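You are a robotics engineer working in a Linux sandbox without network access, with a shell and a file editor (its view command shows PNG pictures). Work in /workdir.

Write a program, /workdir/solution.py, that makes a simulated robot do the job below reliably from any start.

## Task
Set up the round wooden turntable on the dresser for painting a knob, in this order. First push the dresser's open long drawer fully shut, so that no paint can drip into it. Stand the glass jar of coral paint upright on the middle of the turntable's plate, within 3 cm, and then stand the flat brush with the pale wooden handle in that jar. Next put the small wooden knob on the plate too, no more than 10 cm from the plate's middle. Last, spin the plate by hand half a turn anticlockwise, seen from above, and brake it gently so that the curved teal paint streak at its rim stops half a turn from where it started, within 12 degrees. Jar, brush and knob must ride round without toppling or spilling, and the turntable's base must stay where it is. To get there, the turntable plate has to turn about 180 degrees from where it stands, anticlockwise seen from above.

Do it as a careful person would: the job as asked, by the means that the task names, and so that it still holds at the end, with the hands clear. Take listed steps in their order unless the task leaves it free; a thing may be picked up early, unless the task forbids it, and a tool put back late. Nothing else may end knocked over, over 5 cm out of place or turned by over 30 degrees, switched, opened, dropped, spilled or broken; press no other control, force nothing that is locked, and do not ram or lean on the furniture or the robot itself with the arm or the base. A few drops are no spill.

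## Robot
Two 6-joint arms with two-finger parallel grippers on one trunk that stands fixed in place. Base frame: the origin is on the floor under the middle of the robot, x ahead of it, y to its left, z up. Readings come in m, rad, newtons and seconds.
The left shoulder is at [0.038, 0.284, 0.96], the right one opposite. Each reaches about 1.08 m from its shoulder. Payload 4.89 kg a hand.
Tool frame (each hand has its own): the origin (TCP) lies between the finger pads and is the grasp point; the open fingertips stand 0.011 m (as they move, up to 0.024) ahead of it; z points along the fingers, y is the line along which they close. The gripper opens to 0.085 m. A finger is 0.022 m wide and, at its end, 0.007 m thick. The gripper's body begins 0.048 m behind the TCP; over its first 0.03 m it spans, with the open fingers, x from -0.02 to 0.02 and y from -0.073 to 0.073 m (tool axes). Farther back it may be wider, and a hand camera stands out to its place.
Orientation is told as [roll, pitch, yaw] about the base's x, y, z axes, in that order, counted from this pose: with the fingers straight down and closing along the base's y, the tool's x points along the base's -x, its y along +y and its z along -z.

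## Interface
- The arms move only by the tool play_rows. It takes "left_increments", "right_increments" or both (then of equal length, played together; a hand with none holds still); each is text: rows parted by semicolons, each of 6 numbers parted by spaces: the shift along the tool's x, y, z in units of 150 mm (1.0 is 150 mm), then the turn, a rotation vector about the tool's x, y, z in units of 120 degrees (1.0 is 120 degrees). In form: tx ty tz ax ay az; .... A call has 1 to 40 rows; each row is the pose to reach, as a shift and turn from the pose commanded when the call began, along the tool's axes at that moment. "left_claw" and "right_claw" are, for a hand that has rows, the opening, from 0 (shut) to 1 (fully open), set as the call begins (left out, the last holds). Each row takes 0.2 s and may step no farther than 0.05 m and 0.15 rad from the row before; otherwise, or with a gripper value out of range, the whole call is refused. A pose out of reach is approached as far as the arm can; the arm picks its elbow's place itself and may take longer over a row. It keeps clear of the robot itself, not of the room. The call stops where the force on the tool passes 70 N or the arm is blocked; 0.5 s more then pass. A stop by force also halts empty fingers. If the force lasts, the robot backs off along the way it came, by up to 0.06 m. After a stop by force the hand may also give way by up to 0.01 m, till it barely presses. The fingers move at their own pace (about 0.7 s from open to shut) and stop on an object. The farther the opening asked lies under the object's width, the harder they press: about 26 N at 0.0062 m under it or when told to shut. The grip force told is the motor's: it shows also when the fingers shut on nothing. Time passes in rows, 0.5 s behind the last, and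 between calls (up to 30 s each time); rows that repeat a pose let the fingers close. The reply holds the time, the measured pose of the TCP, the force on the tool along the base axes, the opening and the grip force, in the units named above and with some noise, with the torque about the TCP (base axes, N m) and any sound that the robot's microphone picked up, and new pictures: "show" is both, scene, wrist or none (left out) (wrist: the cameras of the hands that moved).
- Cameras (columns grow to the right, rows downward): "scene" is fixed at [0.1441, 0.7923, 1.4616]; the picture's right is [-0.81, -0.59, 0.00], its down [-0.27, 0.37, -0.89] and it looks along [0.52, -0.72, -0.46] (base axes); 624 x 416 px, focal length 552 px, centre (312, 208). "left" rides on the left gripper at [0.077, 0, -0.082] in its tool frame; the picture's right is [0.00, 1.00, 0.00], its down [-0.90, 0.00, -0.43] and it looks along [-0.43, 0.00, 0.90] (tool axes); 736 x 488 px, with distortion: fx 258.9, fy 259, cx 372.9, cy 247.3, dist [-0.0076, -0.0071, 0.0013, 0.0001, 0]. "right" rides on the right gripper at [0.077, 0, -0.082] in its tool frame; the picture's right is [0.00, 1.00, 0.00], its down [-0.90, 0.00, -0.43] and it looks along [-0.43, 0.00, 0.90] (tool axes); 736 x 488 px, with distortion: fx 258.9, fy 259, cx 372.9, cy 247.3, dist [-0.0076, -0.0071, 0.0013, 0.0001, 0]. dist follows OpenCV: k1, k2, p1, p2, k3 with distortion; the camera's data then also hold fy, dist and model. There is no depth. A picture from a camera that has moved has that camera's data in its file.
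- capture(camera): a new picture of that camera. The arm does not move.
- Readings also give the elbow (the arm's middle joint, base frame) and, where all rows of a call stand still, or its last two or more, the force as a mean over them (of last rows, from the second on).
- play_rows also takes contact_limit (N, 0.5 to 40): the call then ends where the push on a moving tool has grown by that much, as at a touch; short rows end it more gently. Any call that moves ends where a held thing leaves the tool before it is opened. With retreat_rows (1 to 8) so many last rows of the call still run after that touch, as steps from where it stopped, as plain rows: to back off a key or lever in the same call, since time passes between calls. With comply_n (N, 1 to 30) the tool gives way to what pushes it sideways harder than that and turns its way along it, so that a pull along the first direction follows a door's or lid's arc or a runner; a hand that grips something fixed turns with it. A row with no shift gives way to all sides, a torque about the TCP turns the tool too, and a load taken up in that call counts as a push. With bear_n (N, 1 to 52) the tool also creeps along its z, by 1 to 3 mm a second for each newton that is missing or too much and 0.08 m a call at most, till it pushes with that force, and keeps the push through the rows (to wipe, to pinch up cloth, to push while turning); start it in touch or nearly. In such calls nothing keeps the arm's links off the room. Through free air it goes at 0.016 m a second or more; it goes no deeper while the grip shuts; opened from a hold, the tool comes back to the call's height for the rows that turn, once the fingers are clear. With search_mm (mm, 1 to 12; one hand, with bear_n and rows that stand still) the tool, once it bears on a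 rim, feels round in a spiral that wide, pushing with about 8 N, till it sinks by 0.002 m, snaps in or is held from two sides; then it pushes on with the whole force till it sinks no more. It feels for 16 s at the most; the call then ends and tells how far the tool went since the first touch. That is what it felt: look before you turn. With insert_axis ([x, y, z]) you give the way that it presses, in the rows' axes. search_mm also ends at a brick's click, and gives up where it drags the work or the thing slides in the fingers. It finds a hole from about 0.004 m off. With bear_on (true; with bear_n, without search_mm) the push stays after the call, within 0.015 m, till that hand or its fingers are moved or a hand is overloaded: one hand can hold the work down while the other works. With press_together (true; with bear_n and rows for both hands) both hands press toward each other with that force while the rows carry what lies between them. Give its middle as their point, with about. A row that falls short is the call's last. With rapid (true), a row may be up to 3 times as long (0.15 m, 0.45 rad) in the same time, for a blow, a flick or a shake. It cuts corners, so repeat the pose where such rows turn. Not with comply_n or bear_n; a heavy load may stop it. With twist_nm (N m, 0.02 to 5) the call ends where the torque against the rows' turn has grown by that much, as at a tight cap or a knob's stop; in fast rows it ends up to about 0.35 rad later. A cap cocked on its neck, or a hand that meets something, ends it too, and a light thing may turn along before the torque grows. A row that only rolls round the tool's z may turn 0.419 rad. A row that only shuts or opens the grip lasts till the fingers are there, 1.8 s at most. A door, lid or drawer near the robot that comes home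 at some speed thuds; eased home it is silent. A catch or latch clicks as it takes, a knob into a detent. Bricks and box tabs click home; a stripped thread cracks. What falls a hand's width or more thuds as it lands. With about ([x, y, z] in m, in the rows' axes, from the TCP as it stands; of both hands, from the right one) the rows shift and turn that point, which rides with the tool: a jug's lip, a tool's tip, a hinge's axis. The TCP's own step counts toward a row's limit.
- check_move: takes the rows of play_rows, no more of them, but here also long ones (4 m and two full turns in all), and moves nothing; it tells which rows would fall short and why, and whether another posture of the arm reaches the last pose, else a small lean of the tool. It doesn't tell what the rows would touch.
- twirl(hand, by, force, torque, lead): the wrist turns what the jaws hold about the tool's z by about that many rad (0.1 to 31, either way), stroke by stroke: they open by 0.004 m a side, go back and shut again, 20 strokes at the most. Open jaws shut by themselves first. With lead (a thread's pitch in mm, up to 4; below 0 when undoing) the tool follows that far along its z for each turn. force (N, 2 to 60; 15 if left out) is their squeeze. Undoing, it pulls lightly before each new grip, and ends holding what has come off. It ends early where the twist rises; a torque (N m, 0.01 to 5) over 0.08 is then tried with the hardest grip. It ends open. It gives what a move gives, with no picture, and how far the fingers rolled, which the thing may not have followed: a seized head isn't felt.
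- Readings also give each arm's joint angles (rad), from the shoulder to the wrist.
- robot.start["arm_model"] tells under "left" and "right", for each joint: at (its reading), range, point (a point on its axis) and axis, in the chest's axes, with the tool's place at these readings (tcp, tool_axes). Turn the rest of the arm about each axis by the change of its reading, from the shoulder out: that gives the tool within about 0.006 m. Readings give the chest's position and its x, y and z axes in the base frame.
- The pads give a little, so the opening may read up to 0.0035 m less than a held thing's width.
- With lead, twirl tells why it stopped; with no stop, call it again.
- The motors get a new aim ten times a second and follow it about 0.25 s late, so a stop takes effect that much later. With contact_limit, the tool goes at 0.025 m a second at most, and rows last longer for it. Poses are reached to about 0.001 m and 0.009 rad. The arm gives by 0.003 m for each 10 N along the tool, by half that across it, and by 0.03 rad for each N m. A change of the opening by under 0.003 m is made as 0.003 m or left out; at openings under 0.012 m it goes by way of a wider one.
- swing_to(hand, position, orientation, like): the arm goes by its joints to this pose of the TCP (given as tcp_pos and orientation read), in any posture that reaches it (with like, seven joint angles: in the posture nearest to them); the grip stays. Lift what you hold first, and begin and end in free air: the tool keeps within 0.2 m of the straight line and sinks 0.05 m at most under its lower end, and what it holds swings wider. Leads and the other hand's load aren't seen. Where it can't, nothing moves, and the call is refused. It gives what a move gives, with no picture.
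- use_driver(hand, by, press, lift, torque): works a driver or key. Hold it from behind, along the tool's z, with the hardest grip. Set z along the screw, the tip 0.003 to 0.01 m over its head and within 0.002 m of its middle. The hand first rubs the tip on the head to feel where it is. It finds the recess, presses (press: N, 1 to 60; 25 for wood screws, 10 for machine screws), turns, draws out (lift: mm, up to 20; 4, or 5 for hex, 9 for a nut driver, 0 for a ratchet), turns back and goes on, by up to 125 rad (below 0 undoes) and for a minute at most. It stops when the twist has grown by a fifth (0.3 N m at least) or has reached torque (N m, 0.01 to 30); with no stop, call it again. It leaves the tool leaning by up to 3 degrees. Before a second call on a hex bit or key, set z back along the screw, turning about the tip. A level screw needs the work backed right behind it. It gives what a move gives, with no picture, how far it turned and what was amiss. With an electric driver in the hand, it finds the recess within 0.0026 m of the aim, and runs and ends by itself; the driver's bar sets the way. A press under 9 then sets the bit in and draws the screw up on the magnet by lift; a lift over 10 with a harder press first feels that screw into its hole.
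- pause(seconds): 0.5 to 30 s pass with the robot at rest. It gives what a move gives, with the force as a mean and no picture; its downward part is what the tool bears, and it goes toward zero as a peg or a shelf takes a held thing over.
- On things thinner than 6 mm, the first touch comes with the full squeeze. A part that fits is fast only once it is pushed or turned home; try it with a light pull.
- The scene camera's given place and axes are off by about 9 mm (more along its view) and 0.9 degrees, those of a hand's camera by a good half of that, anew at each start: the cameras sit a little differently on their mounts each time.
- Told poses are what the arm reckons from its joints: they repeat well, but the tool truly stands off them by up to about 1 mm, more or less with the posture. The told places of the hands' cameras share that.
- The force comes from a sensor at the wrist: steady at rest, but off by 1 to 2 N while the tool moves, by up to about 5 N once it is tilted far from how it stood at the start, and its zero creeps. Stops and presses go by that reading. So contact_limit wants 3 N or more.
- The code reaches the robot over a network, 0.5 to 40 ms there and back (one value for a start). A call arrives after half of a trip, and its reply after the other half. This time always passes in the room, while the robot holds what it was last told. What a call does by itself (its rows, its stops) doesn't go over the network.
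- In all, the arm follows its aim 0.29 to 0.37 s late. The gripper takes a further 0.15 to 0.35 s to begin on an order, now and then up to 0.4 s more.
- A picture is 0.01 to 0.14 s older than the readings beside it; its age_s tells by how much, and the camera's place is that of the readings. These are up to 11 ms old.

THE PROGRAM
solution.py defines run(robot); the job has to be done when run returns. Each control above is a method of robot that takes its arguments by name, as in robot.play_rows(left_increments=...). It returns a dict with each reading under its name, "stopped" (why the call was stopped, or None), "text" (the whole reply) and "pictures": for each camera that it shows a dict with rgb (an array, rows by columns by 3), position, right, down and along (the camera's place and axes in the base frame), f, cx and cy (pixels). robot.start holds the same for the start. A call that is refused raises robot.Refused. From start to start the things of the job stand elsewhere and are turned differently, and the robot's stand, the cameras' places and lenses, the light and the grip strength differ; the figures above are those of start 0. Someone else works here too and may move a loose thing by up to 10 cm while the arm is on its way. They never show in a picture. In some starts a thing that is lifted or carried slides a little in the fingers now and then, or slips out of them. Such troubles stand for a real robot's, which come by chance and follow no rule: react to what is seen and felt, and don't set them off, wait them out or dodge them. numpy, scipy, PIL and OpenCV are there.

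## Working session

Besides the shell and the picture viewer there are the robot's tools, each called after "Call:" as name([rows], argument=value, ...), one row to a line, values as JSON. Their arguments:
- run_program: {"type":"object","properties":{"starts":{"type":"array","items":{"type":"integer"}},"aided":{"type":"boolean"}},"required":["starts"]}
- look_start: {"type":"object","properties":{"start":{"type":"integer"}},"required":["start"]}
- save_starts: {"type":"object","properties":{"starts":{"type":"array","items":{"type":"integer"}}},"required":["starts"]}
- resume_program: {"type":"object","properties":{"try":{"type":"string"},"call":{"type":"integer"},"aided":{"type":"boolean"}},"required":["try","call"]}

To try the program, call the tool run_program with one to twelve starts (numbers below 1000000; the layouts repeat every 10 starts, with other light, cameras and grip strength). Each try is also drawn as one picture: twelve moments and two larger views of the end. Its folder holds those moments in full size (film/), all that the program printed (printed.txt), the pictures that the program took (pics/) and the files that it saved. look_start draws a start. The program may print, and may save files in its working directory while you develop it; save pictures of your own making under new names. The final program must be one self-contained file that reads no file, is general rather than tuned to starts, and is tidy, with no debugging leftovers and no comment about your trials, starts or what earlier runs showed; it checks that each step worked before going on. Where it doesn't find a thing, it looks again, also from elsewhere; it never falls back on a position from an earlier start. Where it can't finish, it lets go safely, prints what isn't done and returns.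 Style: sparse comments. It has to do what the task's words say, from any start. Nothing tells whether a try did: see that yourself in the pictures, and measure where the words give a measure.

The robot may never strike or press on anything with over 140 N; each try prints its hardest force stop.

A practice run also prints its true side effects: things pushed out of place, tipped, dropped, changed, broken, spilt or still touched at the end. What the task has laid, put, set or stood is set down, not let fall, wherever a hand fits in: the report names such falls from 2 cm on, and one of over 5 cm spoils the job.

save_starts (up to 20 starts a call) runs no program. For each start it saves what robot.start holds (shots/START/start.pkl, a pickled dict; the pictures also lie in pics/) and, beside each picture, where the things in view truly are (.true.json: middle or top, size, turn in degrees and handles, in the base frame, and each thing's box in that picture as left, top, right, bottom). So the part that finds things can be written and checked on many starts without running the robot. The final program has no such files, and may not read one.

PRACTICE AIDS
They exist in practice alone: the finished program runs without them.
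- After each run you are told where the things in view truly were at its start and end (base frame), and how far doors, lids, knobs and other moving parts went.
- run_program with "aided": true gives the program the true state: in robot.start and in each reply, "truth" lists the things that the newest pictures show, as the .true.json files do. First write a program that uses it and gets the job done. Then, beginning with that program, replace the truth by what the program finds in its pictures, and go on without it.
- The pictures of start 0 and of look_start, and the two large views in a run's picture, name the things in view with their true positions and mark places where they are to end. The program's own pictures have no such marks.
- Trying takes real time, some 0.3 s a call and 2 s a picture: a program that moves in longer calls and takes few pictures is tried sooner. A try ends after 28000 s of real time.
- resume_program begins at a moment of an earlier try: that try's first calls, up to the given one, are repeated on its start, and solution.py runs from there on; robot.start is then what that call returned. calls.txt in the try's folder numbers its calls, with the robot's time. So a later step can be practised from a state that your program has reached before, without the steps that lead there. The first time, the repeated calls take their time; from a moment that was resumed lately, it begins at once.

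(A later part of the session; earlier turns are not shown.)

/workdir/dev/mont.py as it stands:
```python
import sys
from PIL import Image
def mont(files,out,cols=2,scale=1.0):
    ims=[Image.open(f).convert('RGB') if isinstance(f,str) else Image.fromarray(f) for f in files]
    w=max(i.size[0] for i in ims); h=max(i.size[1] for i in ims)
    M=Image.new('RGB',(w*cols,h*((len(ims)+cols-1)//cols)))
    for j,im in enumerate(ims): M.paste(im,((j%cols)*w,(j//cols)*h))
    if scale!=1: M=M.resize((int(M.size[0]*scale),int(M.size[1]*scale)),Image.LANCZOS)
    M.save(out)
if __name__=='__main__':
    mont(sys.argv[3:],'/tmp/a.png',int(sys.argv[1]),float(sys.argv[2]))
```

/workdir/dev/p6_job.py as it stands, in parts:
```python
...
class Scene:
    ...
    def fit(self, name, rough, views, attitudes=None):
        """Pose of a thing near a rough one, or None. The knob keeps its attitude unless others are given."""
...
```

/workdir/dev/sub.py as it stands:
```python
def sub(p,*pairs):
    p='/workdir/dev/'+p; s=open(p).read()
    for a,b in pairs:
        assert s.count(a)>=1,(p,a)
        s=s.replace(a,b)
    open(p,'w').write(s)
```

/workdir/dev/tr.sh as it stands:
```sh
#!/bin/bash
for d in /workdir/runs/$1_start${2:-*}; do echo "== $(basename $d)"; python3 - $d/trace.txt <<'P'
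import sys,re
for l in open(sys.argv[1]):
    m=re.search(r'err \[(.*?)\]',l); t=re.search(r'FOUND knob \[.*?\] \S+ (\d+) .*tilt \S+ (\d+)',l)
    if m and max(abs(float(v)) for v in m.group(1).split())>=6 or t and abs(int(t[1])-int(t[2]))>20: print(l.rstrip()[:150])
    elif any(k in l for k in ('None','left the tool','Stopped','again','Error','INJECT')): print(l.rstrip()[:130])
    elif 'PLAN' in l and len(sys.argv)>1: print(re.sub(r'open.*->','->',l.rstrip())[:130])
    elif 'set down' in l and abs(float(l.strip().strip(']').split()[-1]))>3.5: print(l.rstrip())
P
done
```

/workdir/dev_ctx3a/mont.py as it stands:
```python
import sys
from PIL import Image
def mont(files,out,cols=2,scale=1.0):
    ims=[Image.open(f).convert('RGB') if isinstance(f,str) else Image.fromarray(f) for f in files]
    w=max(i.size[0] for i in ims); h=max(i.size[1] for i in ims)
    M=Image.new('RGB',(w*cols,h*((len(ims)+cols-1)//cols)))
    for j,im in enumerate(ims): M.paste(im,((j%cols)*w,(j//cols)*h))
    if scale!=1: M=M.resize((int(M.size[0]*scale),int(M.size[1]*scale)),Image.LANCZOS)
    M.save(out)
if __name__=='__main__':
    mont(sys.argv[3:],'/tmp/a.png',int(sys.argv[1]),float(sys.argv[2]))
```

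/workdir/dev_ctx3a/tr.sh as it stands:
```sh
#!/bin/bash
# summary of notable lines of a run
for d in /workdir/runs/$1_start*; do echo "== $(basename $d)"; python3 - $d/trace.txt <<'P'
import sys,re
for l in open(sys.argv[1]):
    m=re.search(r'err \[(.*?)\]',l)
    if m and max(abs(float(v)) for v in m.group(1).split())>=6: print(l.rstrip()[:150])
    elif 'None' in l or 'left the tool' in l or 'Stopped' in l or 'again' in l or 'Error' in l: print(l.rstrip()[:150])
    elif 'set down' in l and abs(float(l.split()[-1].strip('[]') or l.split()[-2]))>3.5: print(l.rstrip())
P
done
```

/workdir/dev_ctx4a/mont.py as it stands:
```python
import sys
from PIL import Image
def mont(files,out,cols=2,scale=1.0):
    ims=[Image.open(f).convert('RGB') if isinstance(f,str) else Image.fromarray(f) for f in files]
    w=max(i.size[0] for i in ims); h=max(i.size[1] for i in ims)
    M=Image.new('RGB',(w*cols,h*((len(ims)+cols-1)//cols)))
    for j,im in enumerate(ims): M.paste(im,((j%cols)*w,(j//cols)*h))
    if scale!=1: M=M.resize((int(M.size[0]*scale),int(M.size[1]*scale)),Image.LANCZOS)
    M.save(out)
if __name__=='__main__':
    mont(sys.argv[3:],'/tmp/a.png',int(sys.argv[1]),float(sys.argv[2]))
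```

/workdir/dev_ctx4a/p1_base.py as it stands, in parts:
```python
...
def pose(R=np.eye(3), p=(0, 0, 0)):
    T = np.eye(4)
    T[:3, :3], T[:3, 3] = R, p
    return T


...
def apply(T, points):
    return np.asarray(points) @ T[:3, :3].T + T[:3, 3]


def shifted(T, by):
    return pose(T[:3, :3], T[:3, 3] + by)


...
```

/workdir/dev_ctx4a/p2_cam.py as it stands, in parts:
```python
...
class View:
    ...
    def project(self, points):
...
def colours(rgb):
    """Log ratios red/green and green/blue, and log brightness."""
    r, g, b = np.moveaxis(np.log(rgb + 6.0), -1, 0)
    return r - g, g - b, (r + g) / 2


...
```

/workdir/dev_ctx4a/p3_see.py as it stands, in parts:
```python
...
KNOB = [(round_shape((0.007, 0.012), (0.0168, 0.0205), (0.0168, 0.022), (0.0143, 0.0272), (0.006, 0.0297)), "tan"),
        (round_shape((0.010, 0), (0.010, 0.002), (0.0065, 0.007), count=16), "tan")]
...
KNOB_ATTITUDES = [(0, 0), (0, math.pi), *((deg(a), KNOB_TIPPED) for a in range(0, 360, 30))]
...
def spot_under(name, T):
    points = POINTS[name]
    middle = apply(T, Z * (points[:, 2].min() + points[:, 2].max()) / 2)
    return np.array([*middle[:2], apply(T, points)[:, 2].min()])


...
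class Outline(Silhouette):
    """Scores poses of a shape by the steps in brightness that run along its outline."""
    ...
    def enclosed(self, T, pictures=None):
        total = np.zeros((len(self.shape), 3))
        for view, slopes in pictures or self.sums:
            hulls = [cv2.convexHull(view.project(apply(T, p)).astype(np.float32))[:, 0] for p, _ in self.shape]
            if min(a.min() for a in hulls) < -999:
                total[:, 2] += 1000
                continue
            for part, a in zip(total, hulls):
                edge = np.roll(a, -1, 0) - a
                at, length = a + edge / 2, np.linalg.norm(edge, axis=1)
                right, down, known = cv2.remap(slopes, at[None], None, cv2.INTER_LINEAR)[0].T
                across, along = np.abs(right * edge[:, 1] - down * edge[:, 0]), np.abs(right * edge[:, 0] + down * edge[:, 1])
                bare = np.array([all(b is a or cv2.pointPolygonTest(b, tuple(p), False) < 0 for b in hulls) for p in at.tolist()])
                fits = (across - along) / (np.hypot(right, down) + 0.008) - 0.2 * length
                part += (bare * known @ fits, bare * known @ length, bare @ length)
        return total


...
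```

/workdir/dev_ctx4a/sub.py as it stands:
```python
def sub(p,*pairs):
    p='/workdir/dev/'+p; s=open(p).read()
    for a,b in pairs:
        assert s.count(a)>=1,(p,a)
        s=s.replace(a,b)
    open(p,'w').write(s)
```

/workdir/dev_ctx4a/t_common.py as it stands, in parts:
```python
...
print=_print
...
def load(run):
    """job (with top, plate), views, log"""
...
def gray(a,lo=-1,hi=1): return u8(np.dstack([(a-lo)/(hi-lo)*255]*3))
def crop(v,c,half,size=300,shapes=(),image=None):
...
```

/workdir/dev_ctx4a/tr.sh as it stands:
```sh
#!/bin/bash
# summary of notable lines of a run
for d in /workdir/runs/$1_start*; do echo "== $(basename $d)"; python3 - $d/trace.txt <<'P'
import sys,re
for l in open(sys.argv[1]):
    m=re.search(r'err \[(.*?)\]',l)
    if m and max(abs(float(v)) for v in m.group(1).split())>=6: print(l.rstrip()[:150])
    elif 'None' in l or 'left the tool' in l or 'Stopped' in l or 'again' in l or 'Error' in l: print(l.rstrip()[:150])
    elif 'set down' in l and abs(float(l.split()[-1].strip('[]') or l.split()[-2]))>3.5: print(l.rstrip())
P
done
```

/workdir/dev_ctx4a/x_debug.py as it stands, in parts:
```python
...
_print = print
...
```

```bash
cd /workdir/dev; ./tr.sh 012
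```

```text
== 012_start2
  INJECT move jar [ 0.0257 -0.0531  0.    ]
  INJECT move knob [0.057  0.0629 0.    ]
  PLAN jar left cost 0.54 grip 0.33 tilt 10 yaw 9 -> tilt 10 yaw -21 [ 0.76  -0.001  0.942] axis z 1.00 [2, 1, 2]
  PLAN jar left cost 0.57 grip 0.33 tilt 10 yaw 13 -> tilt 10 yaw -21 [ 0.76  -0.001  0.942] axis z 1.00 [2, 1, 2]
  PLAN brush right cost 2.06 grip 1.44 tilt 0 yaw 0 -> tilt 59 yaw 36 [0.785 0.016 1.043] axis z 0.52 [2, 56]
  INJECT drop brush 47 74 [ 0.8377 -0.055   1.1332]
Trying again: the brush slipped out of the fingers.
  PLAN brush left cost 0.37 grip 0.04 tilt 12 yaw -77 -> tilt 47 yaw -6 [ 0.79  -0.005  1.043] axis z 0.52 [2, 42]
  PLAN knob left cost 0.35 grip 0.00 tilt 20 yaw 7 -> tilt 20 yaw -21 [0.693 0.039 0.942] axis z 1.00 [2, 1, 2]
  FOUND knob None ([0.684, 0.327, 0.92], -23.0, 0)
  FOUND knob [0.682 0.327 0.92 ] 132 72 err [-2. -0.  0.] true yaw/tilt -23.0 0 pic 28
  PLAN knob left cost 0.31 grip 0.00 tilt 20 yaw 1 -> tilt 20 yaw -21 [0.693 0.039 0.942] axis z 1.00 [2, 1, 2]
  INJECT drop knob 6 29 [0.6858 0.2695 0.9181]
Trying again: injected.
  PLAN knob left cost 1.02 grip 0.36 tilt 20 yaw 98 -> tilt 52 yaw -46 [0.693 0.039 0.942] axis z 1.00 [2, 1, 2]
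  INJECT drop knob 18 39 [0.6995 0.1774 0.9648]
Trying again: the knob slipped out of the fingers.
  FOUND knob None ([0.423, 0.1, 0.015], -77.0, 180)
  FOUND knob None ([0.423, 0.1, 0.015], -77.0, 180)
  FOUND knob None ([0.423, 0.1, 0.015], -77.0, 180)
  FOUND knob None ([0.423, 0.1, 0.015], -77.0, 180)
  FOUND knob None ([0.423, 0.1, 0.015], -77.0, 180)
  FOUND knob None ([0.423, 0.1, 0.015], -77.0, 180)
  FOUND knob None ([0.423, 0.1, 0.015], -77.0, 180)
  FOUND knob None ([0.423, 0.1, 0.015], -77.0, 180)
Stopped: the knob is nowhere to be seen. Not done: put the knob on the plate; spin the plate half a turn; see that jar, brush and 
== 012_start3
  INJECT move brush [-0.0335  0.01    0.    ]
  INJECT move knob [0.0345 0.0845 0.    ]
  PLAN jar left cost 0.58 grip 0.33 tilt 10 yaw 14 -> tilt 10 yaw -21 [0.76  0.    0.941] axis z 1.00 [2, 1, 2]
  PLAN brush right cost 0.66 grip 0.16 tilt 12 yaw 0 -> tilt 47 yaw 36 [0.787 0.017 1.043] axis z 0.52 [1, 59]
  PLAN brush right cost 1.41 grip 0.90 tilt 12 yaw 1 -> tilt 47 yaw 36 [0.787 0.017 1.043] axis z 0.52 [1, 60]
  INJECT drop brush 13 73 [ 0.7972 -0.2321  0.9938]
Trying again: the brush slipped out of the fingers.
  PLAN brush right cost 1.39 grip 0.88 tilt 12 yaw 7 -> tilt 47 yaw 6 [0.793 0.002 1.043] axis z 0.52 [1, 63]
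  PLAN knob left cost 0.30 grip 0.00 tilt 20 yaw 2 -> tilt 20 yaw -21 [0.693 0.04  0.941] axis z 1.00 [2, 1, 2]
  FOUND knob None ([0.755, 0.226, 0.92], 65.0, 0)
  PLAN knob left cost 0.32 grip 0.07 tilt 20 yaw -6 -> tilt 20 yaw -21 [0.693 0.04  0.941] axis z 1.00 [2, 1, 2]
  INJECT drop knob 10 23 [0.7474 0.2009 0.9613]
Trying again: the knob slipped out of the fingers.
  PLAN knob None
  PLAN knob None
  PLAN knob left cost 3.45 grip 1.05 tilt 38 yaw 5 -> tilt 50 yaw -114 [0.767 0.261 0.923] axis z -0.03 [2, 1, 2]
  INJECT drop knob 18 46 [0.7958 0.3203 0.9413]
Trying again: injected.
  FOUND knob [0.78  0.298 0.92 ] -150 72 err [-29. -55.  -0.] true yaw/tilt -105.0 180 pic 38
  FOUND knob [0.78  0.298 0.92 ] 180 180 err [-29. -55.  -0.] true yaw/tilt -105.0 180 pic 38
  PLAN knob None
  PLAN knob None
  PLAN knob left cost 3.48 grip 1.05 tilt 38 yaw 0 -> tilt 50 yaw -114 [0.767 0.261 0.923] axis z -0.03 [2, 1, 2]
  FOUND knob [0.78  0.299 0.92 ] 180 180 err [-29. -54.  -0.] true yaw/tilt -105.0 180 pic 38
  FOUND knob [0.781 0.299 0.92 ] 180 180 err [-28. -54.  -0.] true yaw/tilt -105.0 180 pic 38
  FOUND knob [0.768 0.241 0.92 ] 90 72 err [  0. -15.   1.] true yaw/tilt -21.0 72 pic 46
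  PLAN knob left cost 1.06 grip 0.00 tilt 20 yaw -90 -> tilt 52 yaw 1 [0.682 0.002 0.941] axis z 1.00 [2, 1, 2]
  FOUND knob None ([0.768, 0.256, 0.919], -21.0, 72)
  PLAN knob left cost 1.10 grip 0.36 tilt 20 yaw 68 -> tilt 52 yaw -46 [0.693 0.04  0.941] axis z 1.00 [2, 1, 2]
  FOUND knob None ([0.825, -0.042, 0.956], -128.0, 0)
  FOUND brush [ 0.722 -0.014  1.036] 2 52 err [ -0. -10.   2.] true yaw/tilt 7.0 52 pic 65
  FOUND knob [ 0.826 -0.043  0.956] 18 72 err [ 1. -1. -0.] true yaw/tilt -128.0 0 pic 67
  FOUND knob [ 0.826 -0.043  0.956] -34 72 err [ 1. -1. -0.] true yaw/tilt -128.0 0 pic 69
Stopped: the knob hasn't kept its place. Not done: see that jar, brush and knob still stand.
== 012_start4
  INJECT move knob [ 0.0189 -0.0103  0.    ]
  PLAN jar left cost 0.51 grip 0.33 tilt 10 yaw 4 -> tilt 10 yaw -20 [0.71  0.051 0.941] axis z 1.00 [2, 1, 2]
  PLAN brush left cost 1.62 grip 1.19 tilt 12 yaw 0 -> tilt 47 yaw -35 [0.737 0.033 1.042] axis z 0.52 [1, 52]
  INJECT drop brush 66 77 [0.7335 0.0296 1.2062]
Trying again: the brush slipped out of the fingers.
  PLAN knob left cost 0.40 grip 0.00 tilt 20 yaw 16 -> tilt 20 yaw -20 [0.642 0.089 0.941] axis z 1.00 [2, 1, 2]
  FOUND knob None ([0.745, 0.509, 0.92], -63.0, 0)
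  FOUND knob [0.778 0.037 0.955] 60 72 err [  33. -472.   35.] true yaw/tilt -63.0 0 pic 22
  FOUND knob None ([0.745, 0.509, 0.92], -63.0, 0)
  FOUND knob [0.744 0.51  0.919] 60 72 err [-1.  1. -1.] true yaw/tilt -63.0 0 pic 26
  PLAN knob left cost 0.40 grip 0.00 tilt 20 yaw 17 -> tilt 20 yaw -20 [0.642 0.089 0.941] axis z 1.00 [2, 1, 2]
  INJECT drop knob 27 41 [0.6872 0.273  0.9606]
Trying again: the knob slipped out of the fingers.
  FOUND knob [0.776 0.037 0.955] 56 72 err [  67. -399.   35.] true yaw/tilt 69.0 180 pic 32
  FOUND knob None ([0.709, 0.436, 0.92], 69.0, 180)
  FOUND knob None ([0.709, 0.436, 0.92], 69.0, 180)
  PLAN knob None
  PLAN knob None
  PLAN knob left cost 2.73 grip 0.94 tilt 38 yaw 11 -> tilt 50 yaw -141 [0.722 0.355 0.922] axis z -0.03 [2, 1, 2]
  INJECT drop knob 17 41 [0.7166 0.4036 0.94  ]
Trying again: injected.
  PLAN knob None
  PLAN knob None
  PLAN knob left cost 2.56 grip 0.74 tilt 38 yaw 6 -> tilt 50 yaw -141 [0.722 0.355 0.922] axis z -0.03 [2, 1, 2]
  FOUND knob [0.703 0.349 0.919] 32 72 err [-16.  -6.  -0.] true yaw/tilt 132.0 72 pic 50
  PLAN knob left cost 0.88 grip 0.00 tilt 20 yaw -148 -> tilt 52 yaw 2 [0.632 0.05  0.941] axis z 1.00 [2, 1, 2]
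  FOUND knob None ([0.719, 0.355, 0.919], 132.0, 72)
  PLAN knob left cost 0.99 grip 0.00 tilt 20 yaw 40 -> tilt 52 yaw -45 [0.642 0.089 0.941] axis z 1.00 [2, 1, 2]
== 012_start9
  PLAN jar left cost 0.47 grip 0.33 tilt 10 yaw -4 -> tilt 10 yaw -23 [0.711 0.001 0.941] axis z 1.00 [2, 1, 2]
  PLAN brush left cost 0.77 grip 0.32 tilt 12 yaw -8 -> tilt 47 yaw -38 [ 0.737 -0.017  1.043] axis z 0.52 [1, 52]
  INJECT drop brush 16 74 [ 0.7807 -0.2066  0.984 ]
Trying again: the brush slipped out of the fingers.
  PLAN brush None
  PLAN brush None
Trying again: the brush is out of reach.
  PLAN brush None
  PLAN brush None
Trying again: the brush is out of reach.
  PLAN brush None
  PLAN brush None
Trying again: the brush is out of reach.
  PLAN brush None
  PLAN brush None
Trying again: the brush is out of reach.
  PLAN brush None
  PLAN brush None
Trying again: the brush is out of reach.
  PLAN brush None
  PLAN brush None
Trying again: the brush is out of reach.
  PLAN brush None
  PLAN brush None
Trying again: the brush is out of reach.
Stopped: the brush can't be got to its place. Not done: stand the brush in the jar; put the knob on the plate; spin the plate half
```

```bash
cd /workdir/dev; grep -v "^     \." ../runs/012_start3/trace.txt | tail -32 | cut -c1-170; cat > t8.py <<'E'
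from t_common import *
j,V,L=load('012_start3'); S=j.scene; n=len(L)
ims=[]
for k in range(n-8,n):
    t=L[k]['truth'].get('wooden knob',{'centre':[0.825,-0.042,0.956]}); c=np.array(t['centre']); print(k,L[k]['hand'],(V[k].eye-c).round(2))
    ims.append(crop(V[k],c,.06,360))
cv2.imwrite('/tmp/o.png',np.vstack([np.hstack(ims[:4]),np.hstack(ims[4:])])[...,::-1])
E
python3 t8.py
```

```text
   marks 181 0.976 0.153
  turned 181.0
Done: spin the plate half a turn
    pic 62 right ['check_load', 'examine_knob', 'watch']
    pic 63 left ['check_load', 'examine_knob', 'watch']
   fit knob [0.1497 0.1344] [1. 1.] 0.99 [(0, 30), (72, 24), (72, 29), (72, 24), (72, 10)]
  FOUND knob None ([0.825, -0.042, 0.956], -128.0, 0)
    pic 64 left ['review', 'inspect', 'watch']
    pic 65 right ['review', 'inspect', 'watch']
  plate [-0.75 -0.5   0.  ]
   fit jar [0.9738] [1.]
  FOUND jar [0.758 0.001 0.984] 145 0 err [-0. -0. -0.] true yaw/tilt -140.0 0 pic 65
   brush in jar 192.0 38.0 [ 0.7215 -0.0138  1.0357] [0.7751] [0.732]
  FOUND brush [ 0.722 -0.014  1.036] 2 52 err [ -0. -10.   2.] true yaw/tilt 7.0 52 pic 65
    pic 66 left ['tour', 'inspect', 'watch']
    pic 67 right ['tour', 'inspect', 'watch']
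   spot knob [ 0.8868 -0.499   0.9053] 0.092
   fit knob [0.3645 0.1329] [1. 1.] 1.0 [(72, 23), (0, 15), (72, 23), (72, 16), (72, 14)]
  FOUND knob [ 0.826 -0.043  0.956] 18 72 err [ 1. -1. -0.] true yaw/tilt -128.0 0 pic 67
    pic 68 right ['search', 'examine_knob', 'watch']
    pic 69 left ['search', 'examine_knob', 'watch']
   fit knob [0.184  0.1172] [1. 1.] 0.992 [(72, 38), (0, 36), (72, 27), (72, 35), (72, 26)]
  FOUND knob [ 0.826 -0.043  0.956] -34 72 err [ 1. -1. -0.] true yaw/tilt -128.0 0 pic 69
Traceback (most recent call last):
  File "solution.py", line 1775, in run
    steps[0][1]()
    ~~~~~~~~~~~^^
  File "solution.py", line 1754, in check_load
    raise Trouble(f"the {name} hasn't kept its place")
<run_path>.Trouble: the knob hasn't kept its place
Stopped: the knob hasn't kept its place. Not done: see that jar, brush and knob still stand.
  cpu 40.182
62 right [-0.15 -0.13  0.2 ]
63 left [0.   0.2  0.21]
64 left [-0.24  0.22  0.28]
65 right [-0.25 -0.15  0.28]
66 left [-0.24  0.22  0.28]
67 right [-0.25 -0.15  0.28]
68 right [-0.15 -0.14  0.2 ]
69 left [0.   0.2  0.21]
```

View /tmp/o.png

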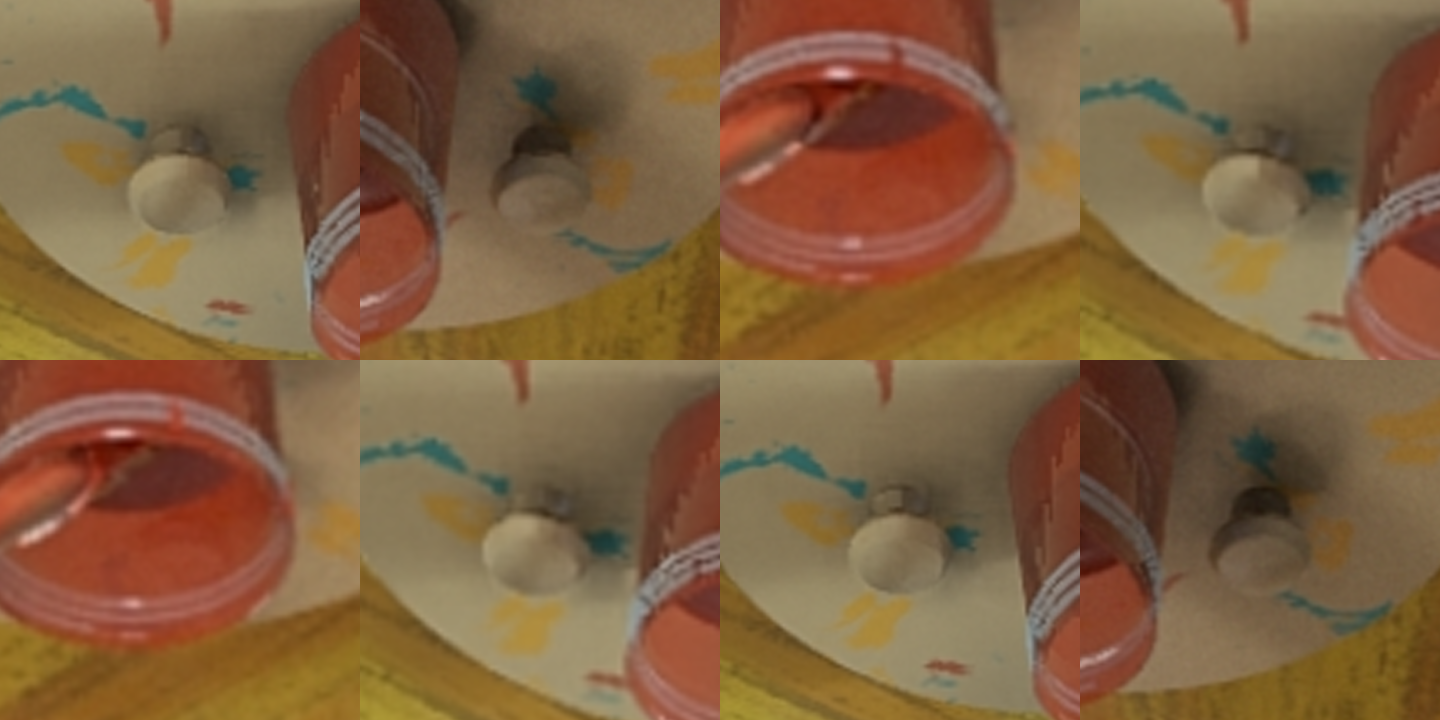

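```bash
cd /workdir/dev; cat > t8.py <<'E'
from t_common import *
ims=[]
for r,ks in (('012_start3',(62,63)),('012_start4',(-4,-3)),('011_start0',(-4,-3)),('011_start6',(-4,-3))):
  j,V,L=load(r); S=j.scene; n=len(L)
  for k in ks:
    t=L[k]['truth']['wooden knob']; c=np.array(t['centre']); T=pose(p=c-Z*.015); print(r,L[k]['hand'],(V[k].eye-c).round(2),Outline(KNOB,[V[k]],[],c).fit(lambda x,y:shifted(T,(x,y,0)),(.001,.001),3)[1],(Outline(KNOB,[V[k]],[],c).fit(lambda x,y:shifted(T,(x,y,0)),(.001,.001),3)[0]-T)[:2,3]*1000)
    l=colours(V[k].rgb)[2]; m=l[tuple(np.round(V[k].project(c)[::-1]).astype(int))]
    ims.append(np.vstack([crop(V[k],c,.035,220,image=gray(l,m-.7,m+.5)),crop(V[k],c,.035,220,[(T,KNOB,(0,255,0))],image=gray(l,m-.7,m+.5))]))
cv2.imwrite('/tmp/o.png',np.hstack(ims)[...,::-1])
E
python3 t8.py
```

```text
012_start3 right [-0.15 -0.13  0.2 ] [0.2602 0.0253] [-1.5  -1.75]
012_start3 left [0.   0.2  0.21] [0.0837 0.2527] [-0.75  0.5 ]
012_start4 right [-0.14 -0.15  0.2 ] [ 0.2959 -0.0229] [ 0.25 -1.  ]
012_start4 left [0.   0.19 0.19] [0.0855 0.5366] [-0.75  1.5 ]
011_start0 right [-0.05 -0.15  0.16] [0.4146 0.233 ] [1. 0.]
011_start0 left [0.07 0.19 0.2 ] [0.1841 0.2803] [1.5  1.75]
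011_start6 right [-0.04 -0.17  0.16] [ 0.4164 -0.0519] [-0.75  0.  ]
011_start6 left [0.02 0.19 0.19] [0.355  0.4463] [-0.5  0. ]
```

View /tmp/o.png

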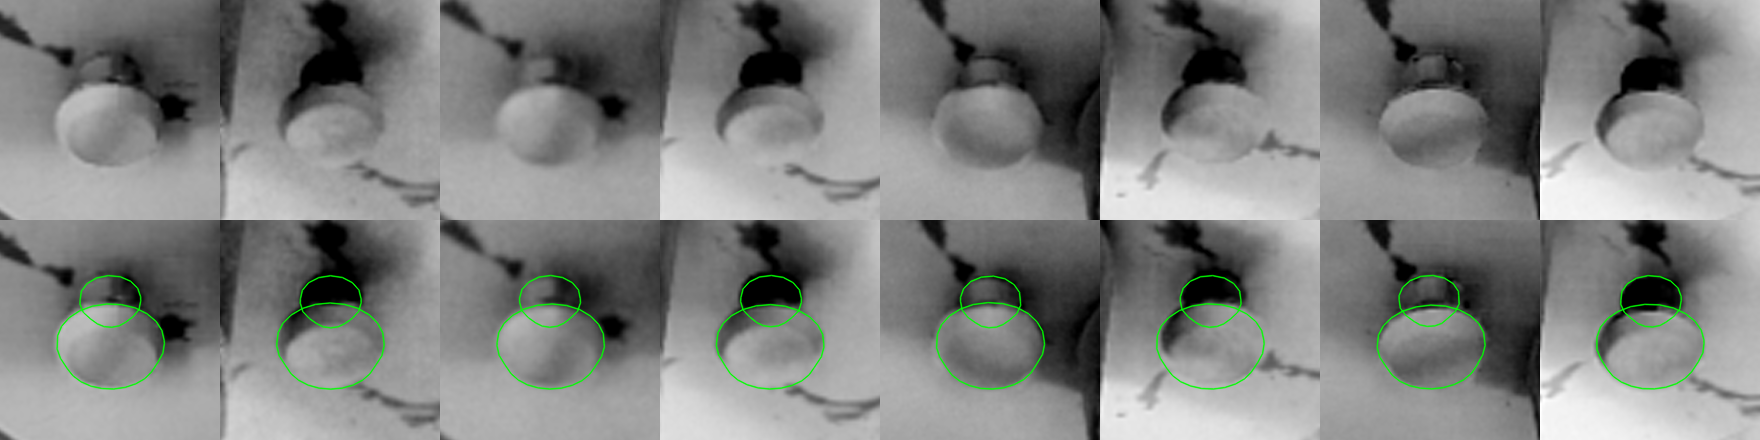

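```bash
cd /workdir/dev; cp -r /workdir/dev /workdir/dev_ctx4b; cat > t9.py <<'E'
from t_common import *
import re,multiprocessing as mp
def one(r):
    j,V,L=load(r); S=j.scene; out=[]
    ks=[k for k in range(len(L)) if 'examine_knob' in L[k]['caller']]
    for a,b in zip(ks[::2],ks[1::2]):
        t=L[b]['truth'].get('wooden knob') or L[a]['truth'].get('wooden knob'); S.places=dict(L[b]['places'])
        if not t: continue
        lines=[]; globals()['print']=lambda *a: lines.append(a)
        T=S.fit('knob',S.places['knob'],[V[a],V[b]],KNOB_ATTITUDES); q=lines[-1]
        tilt=None if T is None else round(math.degrees(math.acos(np.clip(T[2,2],-1,1))))
        off=np.linalg.norm(spot_under('knob',S.places['knob'])[:2]-t['centre'][:2])*1000
        out.append('%s %s %2d %s true %3d off %3.0f got %s err %s q %s %s'%('ok ' if (tilt is None and off>15) or (tilt is not None and abs(tilt-t['tilt'])<15) else 'BAD',r,b,'plate' if t['centre'][2]>.94 else 'top  ',t['tilt'],off,tilt,T is not None and round(np.linalg.norm(apply(T,Z*.015)-t['centre'])*1000),q[1].round(2),q[4]))
    return out
if __name__=='__main__':
    runs=sorted(os.path.basename(d) for p in sys.argv[1:] for d in glob.glob('/workdir/runs/%s_start*'%p))
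    with mp.Pool(2) as P:
        for o in P.map(one,runs,1): o and _print('\n'.join(o))
E
export OMP_NUM_THREADS=1; python3 t9.py 011 012 > /tmp/before.txt; python3 - <<'E'
from sub import sub
sub('p3_see.py',
('''            for part, a in zip(total, hulls):
                edge''','''            depths = [np.linalg.norm(apply(T, p.mean(0)) - view.eye) for p, _ in self.shape]
            for part, a, depth in zip(total, hulls, depths):
                nearer = [b for b, d in zip(hulls, depths) if d < depth]
                edge'''),
('''                bare = np.array([all(b is a or cv2.pointPolygonTest(b, tuple(p), False) < 0 for b in hulls) for p in at.tolist()])''',
'''                bare = np.array([all(cv2.pointPolygonTest(b, p, False) < 0 for b in nearer) for p in at.tolist()])'''))
E
python3 t9.py 011 012 > /tmp/after.txt; cat /tmp/before.txt; echo; cat /tmp/after.txt
```

```text
multiprocessing.pool.RemoteTraceback: 
"""
Traceback (most recent call last):
  File "/workdir/dev/t9.py", line 10, in one
    T=S.fit('knob',S.places['knob'],[V[a],V[b]],KNOB_ATTITUDES); q=lines[-1]
                                                                   ~~~~~^^^^
IndexError: list index out of range
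"""

The above exception was the direct cause of the following exception:

Traceback (most recent call last):
  File "/workdir/dev/t9.py", line 18, in <module>
    for o in P.map(one,runs,1): o and _print('\n'.join(o))
             ~~~~~^^^^^^^^^^^^
IndexError: list index out of range
multiprocessing.pool.RemoteTraceback: 
"""
Traceback (most recent call last):
  File "/workdir/dev/t9.py", line 10, in one
    T=S.fit('knob',S.places['knob'],[V[a],V[b]],KNOB_ATTITUDES); q=lines[-1]
                                                                   ~~~~~^^^^
IndexError: list index out of range
"""

The above exception was the direct cause of the following exception:

Traceback (most recent call last):
  File "/workdir/dev/t9.py", line 18, in <module>
    for o in P.map(one,runs,1): o and _print('\n'.join(o))
             ~~~~~^^^^^^^^^^^^
IndexError: list index out of range
```

```bash
cd /workdir/dev; sed -i "s/globals()\['print'\]=/sys.modules['t_common'].print=/; s/^from t_common import \*/from t_common import *\nfrom builtins import print as _print/" t9.py; export OMP_NUM_THREADS=1; python3 t9.py 011 012 > /tmp/after.txt; cp p3_see.py /tmp/p3_new.py; cp ../dev_ctx4b/p3_see.py .; python3 t9.py 011 012 > /tmp/before.txt; cp /tmp/p3_new.py p3_see.py; cat /tmp/before.txt; echo; cat /tmp/after.txt
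```

```text
ok  011_start0 24 plate true   0 off   1 got 0 err 2 q [ 0.38 -0.03] [(0, 58), (72, 23), (72, 31), (72, 31), (72, 34)]
ok  011_start0 32 plate true   0 off   2 got 0 err 1 q [0.3  0.19] [(0, 62), (72, 34), (72, 43), (72, 36), (72, 27)]
ok  011_start6 28 plate true   0 off   1 got 0 err 1 q [0.36 0.17] [(0, 71), (72, 34), (72, 31), (72, 17), (72, 37)]
ok  011_start6 36 plate true   0 off   1 got 0 err 1 q [0.35 0.16] [(0, 68), (72, 34), (72, 39), (72, 33), (72, 42)]
ok  012_start2 30 top   true   0 off   1 got 0 err 1 q [0.6  0.43] [(0, 113), (72, 69), (72, 69), (72, 37), (72, 38)]
ok  012_start2 36 top   true  72 off   1 got 72 err 2 q [0.42 0.38] [(72, 93), (72, 48), (0, 44), (72, 43), (72, 38)]
ok  012_start3 30 top   true   0 off   2 got 0 err 1 q [0.61 0.53] [(0, 121), (72, 78), (72, 40), (72, 79), (72, 36)]
ok  012_start3 36 top   true 180 off   0 got 180 err 1 q [0.61 0.58] [(180, 152), (72, 71), (72, 76), (72, 47), (72, 50)]
ok  012_start3 46 top   true  72 off  12 got 72 err 15 q [0.25 0.09] [(0, 40), (72, 46), (72, 32), (72, 19), (72, 27)]
ok  012_start3 51 top   true  72 off   2 got 72 err 1 q [0.52 0.32] [(72, 103), (180, 52), (72, 103), (72, 27), (72, 103)]
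ok  012_start3 55 plate true   0 off   2 got 0 err 1 q [0.43 0.12] [(0, 77), (72, 55), (72, 54), (72, 7), (72, 25)]
BAD 012_start3 63 plate true   0 off   2 got None err False q [0.15 0.13] [(0, 30), (72, 24), (72, 29), (72, 24), (72, 10)]
BAD 012_start3 69 plate true   0 off   1 got 72 err 1 q [0.18 0.12] [(72, 38), (0, 36), (72, 27), (72, 35), (72, 26)]
ok  012_start4 24 top   true   0 off 473 got None err False q [-0.03 -0.  ] [(72, -10), (72, -16), (0, -14), (72, -19), (72, -4)]
ok  012_start4 28 top   true   0 off   1 got 0 err 1 q [0.6  0.43] [(0, 154), (72, 65), (72, 50), (72, 61), (72, 46)]
ok  012_start4 34 top   true 180 off 405 got None err False q [0.07 0.04] [(72, 11), (72, -7), (72, -6), (72, -11), (72, -15)]
ok  012_start4 40 top   true 180 off   1 got 180 err 1 q [0.56 0.55] [(180, 163), (72, 64), (72, 70), (72, 63), (0, 37)]
ok  012_start4 46 top   true 180 off   0 got 180 err 2 q [0.6  0.52] [(180, 126), (72, 61), (72, 47), (72, 58), (72, 58)]
ok  012_start4 50 top   true  72 off  13 got 72 err 17 q [0.25 0.09] [(72, 51), (72, 40), (0, 34), (72, 44), (72, 32)]
ok  012_start4 55 top   true  72 off   2 got 72 err 2 q [0.59 0.52] [(72, 130), (72, 130), (0, 40), (180, 34), (72, 38)]
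ok  012_start4 59 plate true   0 off   2 got 0 err 1 q [0.29 0.11] [(0, 57), (72, 26), (72, 20), (72, 14), (72, 18)]
ok  012_start4 67 plate true   0 off   2 got 0 err 1 q [0.16 0.17] [(0, 35), (72, 35), (72, 18), (72, 8), (72, 13)]

ok  011_start0 24 plate true   0 off   1 got 0 err 2 q [ 0.36 -0.03] [(0, 71), (72, 22), (72, 32), (72, 34), (72, 9)]
ok  011_start0 32 plate true   0 off   2 got 0 err 1 q [0.35 0.19] [(0, 85), (72, 52), (72, 55), (72, 30), (72, 19)]
ok  011_start6 28 plate true   0 off   1 got 0 err 1 q [0.35 0.13] [(0, 80), (72, 31), (72, 28), (72, 15), (72, 20)]
ok  011_start6 36 plate true   0 off   1 got 0 err 1 q [0.38 0.16] [(0, 88), (72, 46), (72, 48), (72, 36), (72, 37)]
ok  012_start2 30 top   true   0 off   1 got 0 err 1 q [0.57 0.4 ] [(0, 125), (72, 63), (72, 39), (72, 41), (72, 28)]
ok  012_start2 36 top   true  72 off   1 got 72 err 2 q [0.41 0.37] [(72, 96), (72, 59), (0, 36), (72, 41), (72, 45)]
ok  012_start3 30 top   true   0 off   2 got 0 err 1 q [0.61 0.45] [(0, 135), (72, 43), (72, 66), (72, 67), (72, 26)]
ok  012_start3 36 top   true 180 off   0 got 180 err 1 q [0.61 0.42] [(180, 161), (72, 72), (72, 49), (72, 40), (72, 57)]
ok  012_start3 46 top   true  72 off  12 got 72 err 15 q [0.23 0.09] [(0, 36), (72, 44), (72, 29), (72, 37), (72, 33)]
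ok  012_start3 51 top   true  72 off   2 got 72 err 1 q [0.5  0.35] [(72, 109), (72, 109), (180, 40), (72, 109), (72, 23)]
ok  012_start3 55 plate true   0 off   2 got 0 err 1 q [0.42 0.12] [(0, 92), (72, 53), (72, 52), (72, 32), (180, 16)]
ok  012_start3 63 plate true   0 off   2 got 0 err 1 q [0.22 0.13] [(0, 47), (72, 33), (72, 22), (72, 23), (72, 25)]
ok  012_start3 69 plate true   0 off   1 got 0 err 1 q [0.26 0.06] [(0, 49), (72, 38), (72, 32), (72, 19), (72, 32)]
ok  012_start4 24 top   true   0 off 473 got None err False q [-0.04  0.01] [(72, -17), (72, -6), (72, -15), (72, -18), (72, -10)]
ok  012_start4 28 top   true   0 off   1 got 0 err 0 q [0.58 0.38] [(0, 171), (72, 78), (72, 55), (72, 79), (72, 47)]
ok  012_start4 34 top   true 180 off 405 got None err False q [0.04 0.03] [(72, -6), (72, 7), (72, -10), (72, -15), (72, 8)]
ok  012_start4 40 top   true 180 off   1 got 180 err 1 q [0.56 0.38] [(180, 164), (72, 56), (72, 71), (72, 68), (72, 62)]
ok  012_start4 46 top   true 180 off   0 got 180 err 2 q [0.6  0.42] [(180, 134), (72, 43), (72, 53), (72, 53), (72, 57)]
ok  012_start4 50 top   true  72 off  13 got 72 err 17 q [0.25 0.09] [(72, 51), (72, 49), (180, 32), (72, 32), (0, 27)]
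ok  012_start4 55 top   true  72 off   2 got 72 err 2 q [0.48 0.52] [(72, 124), (72, 124), (180, 29), (72, 35), (72, 104)]
ok  012_start4 59 plate true   0 off   2 got 0 err 1 q [0.32 0.1 ] [(0, 74), (72, 23), (72, 28), (72, 11), (72, 18)]
ok  012_start4 67 plate true   0 off   2 got 0 err 1 q [0.23 0.17] [(0, 52), (72, 32), (72, 15), (72, 7), (72, 13)]
```

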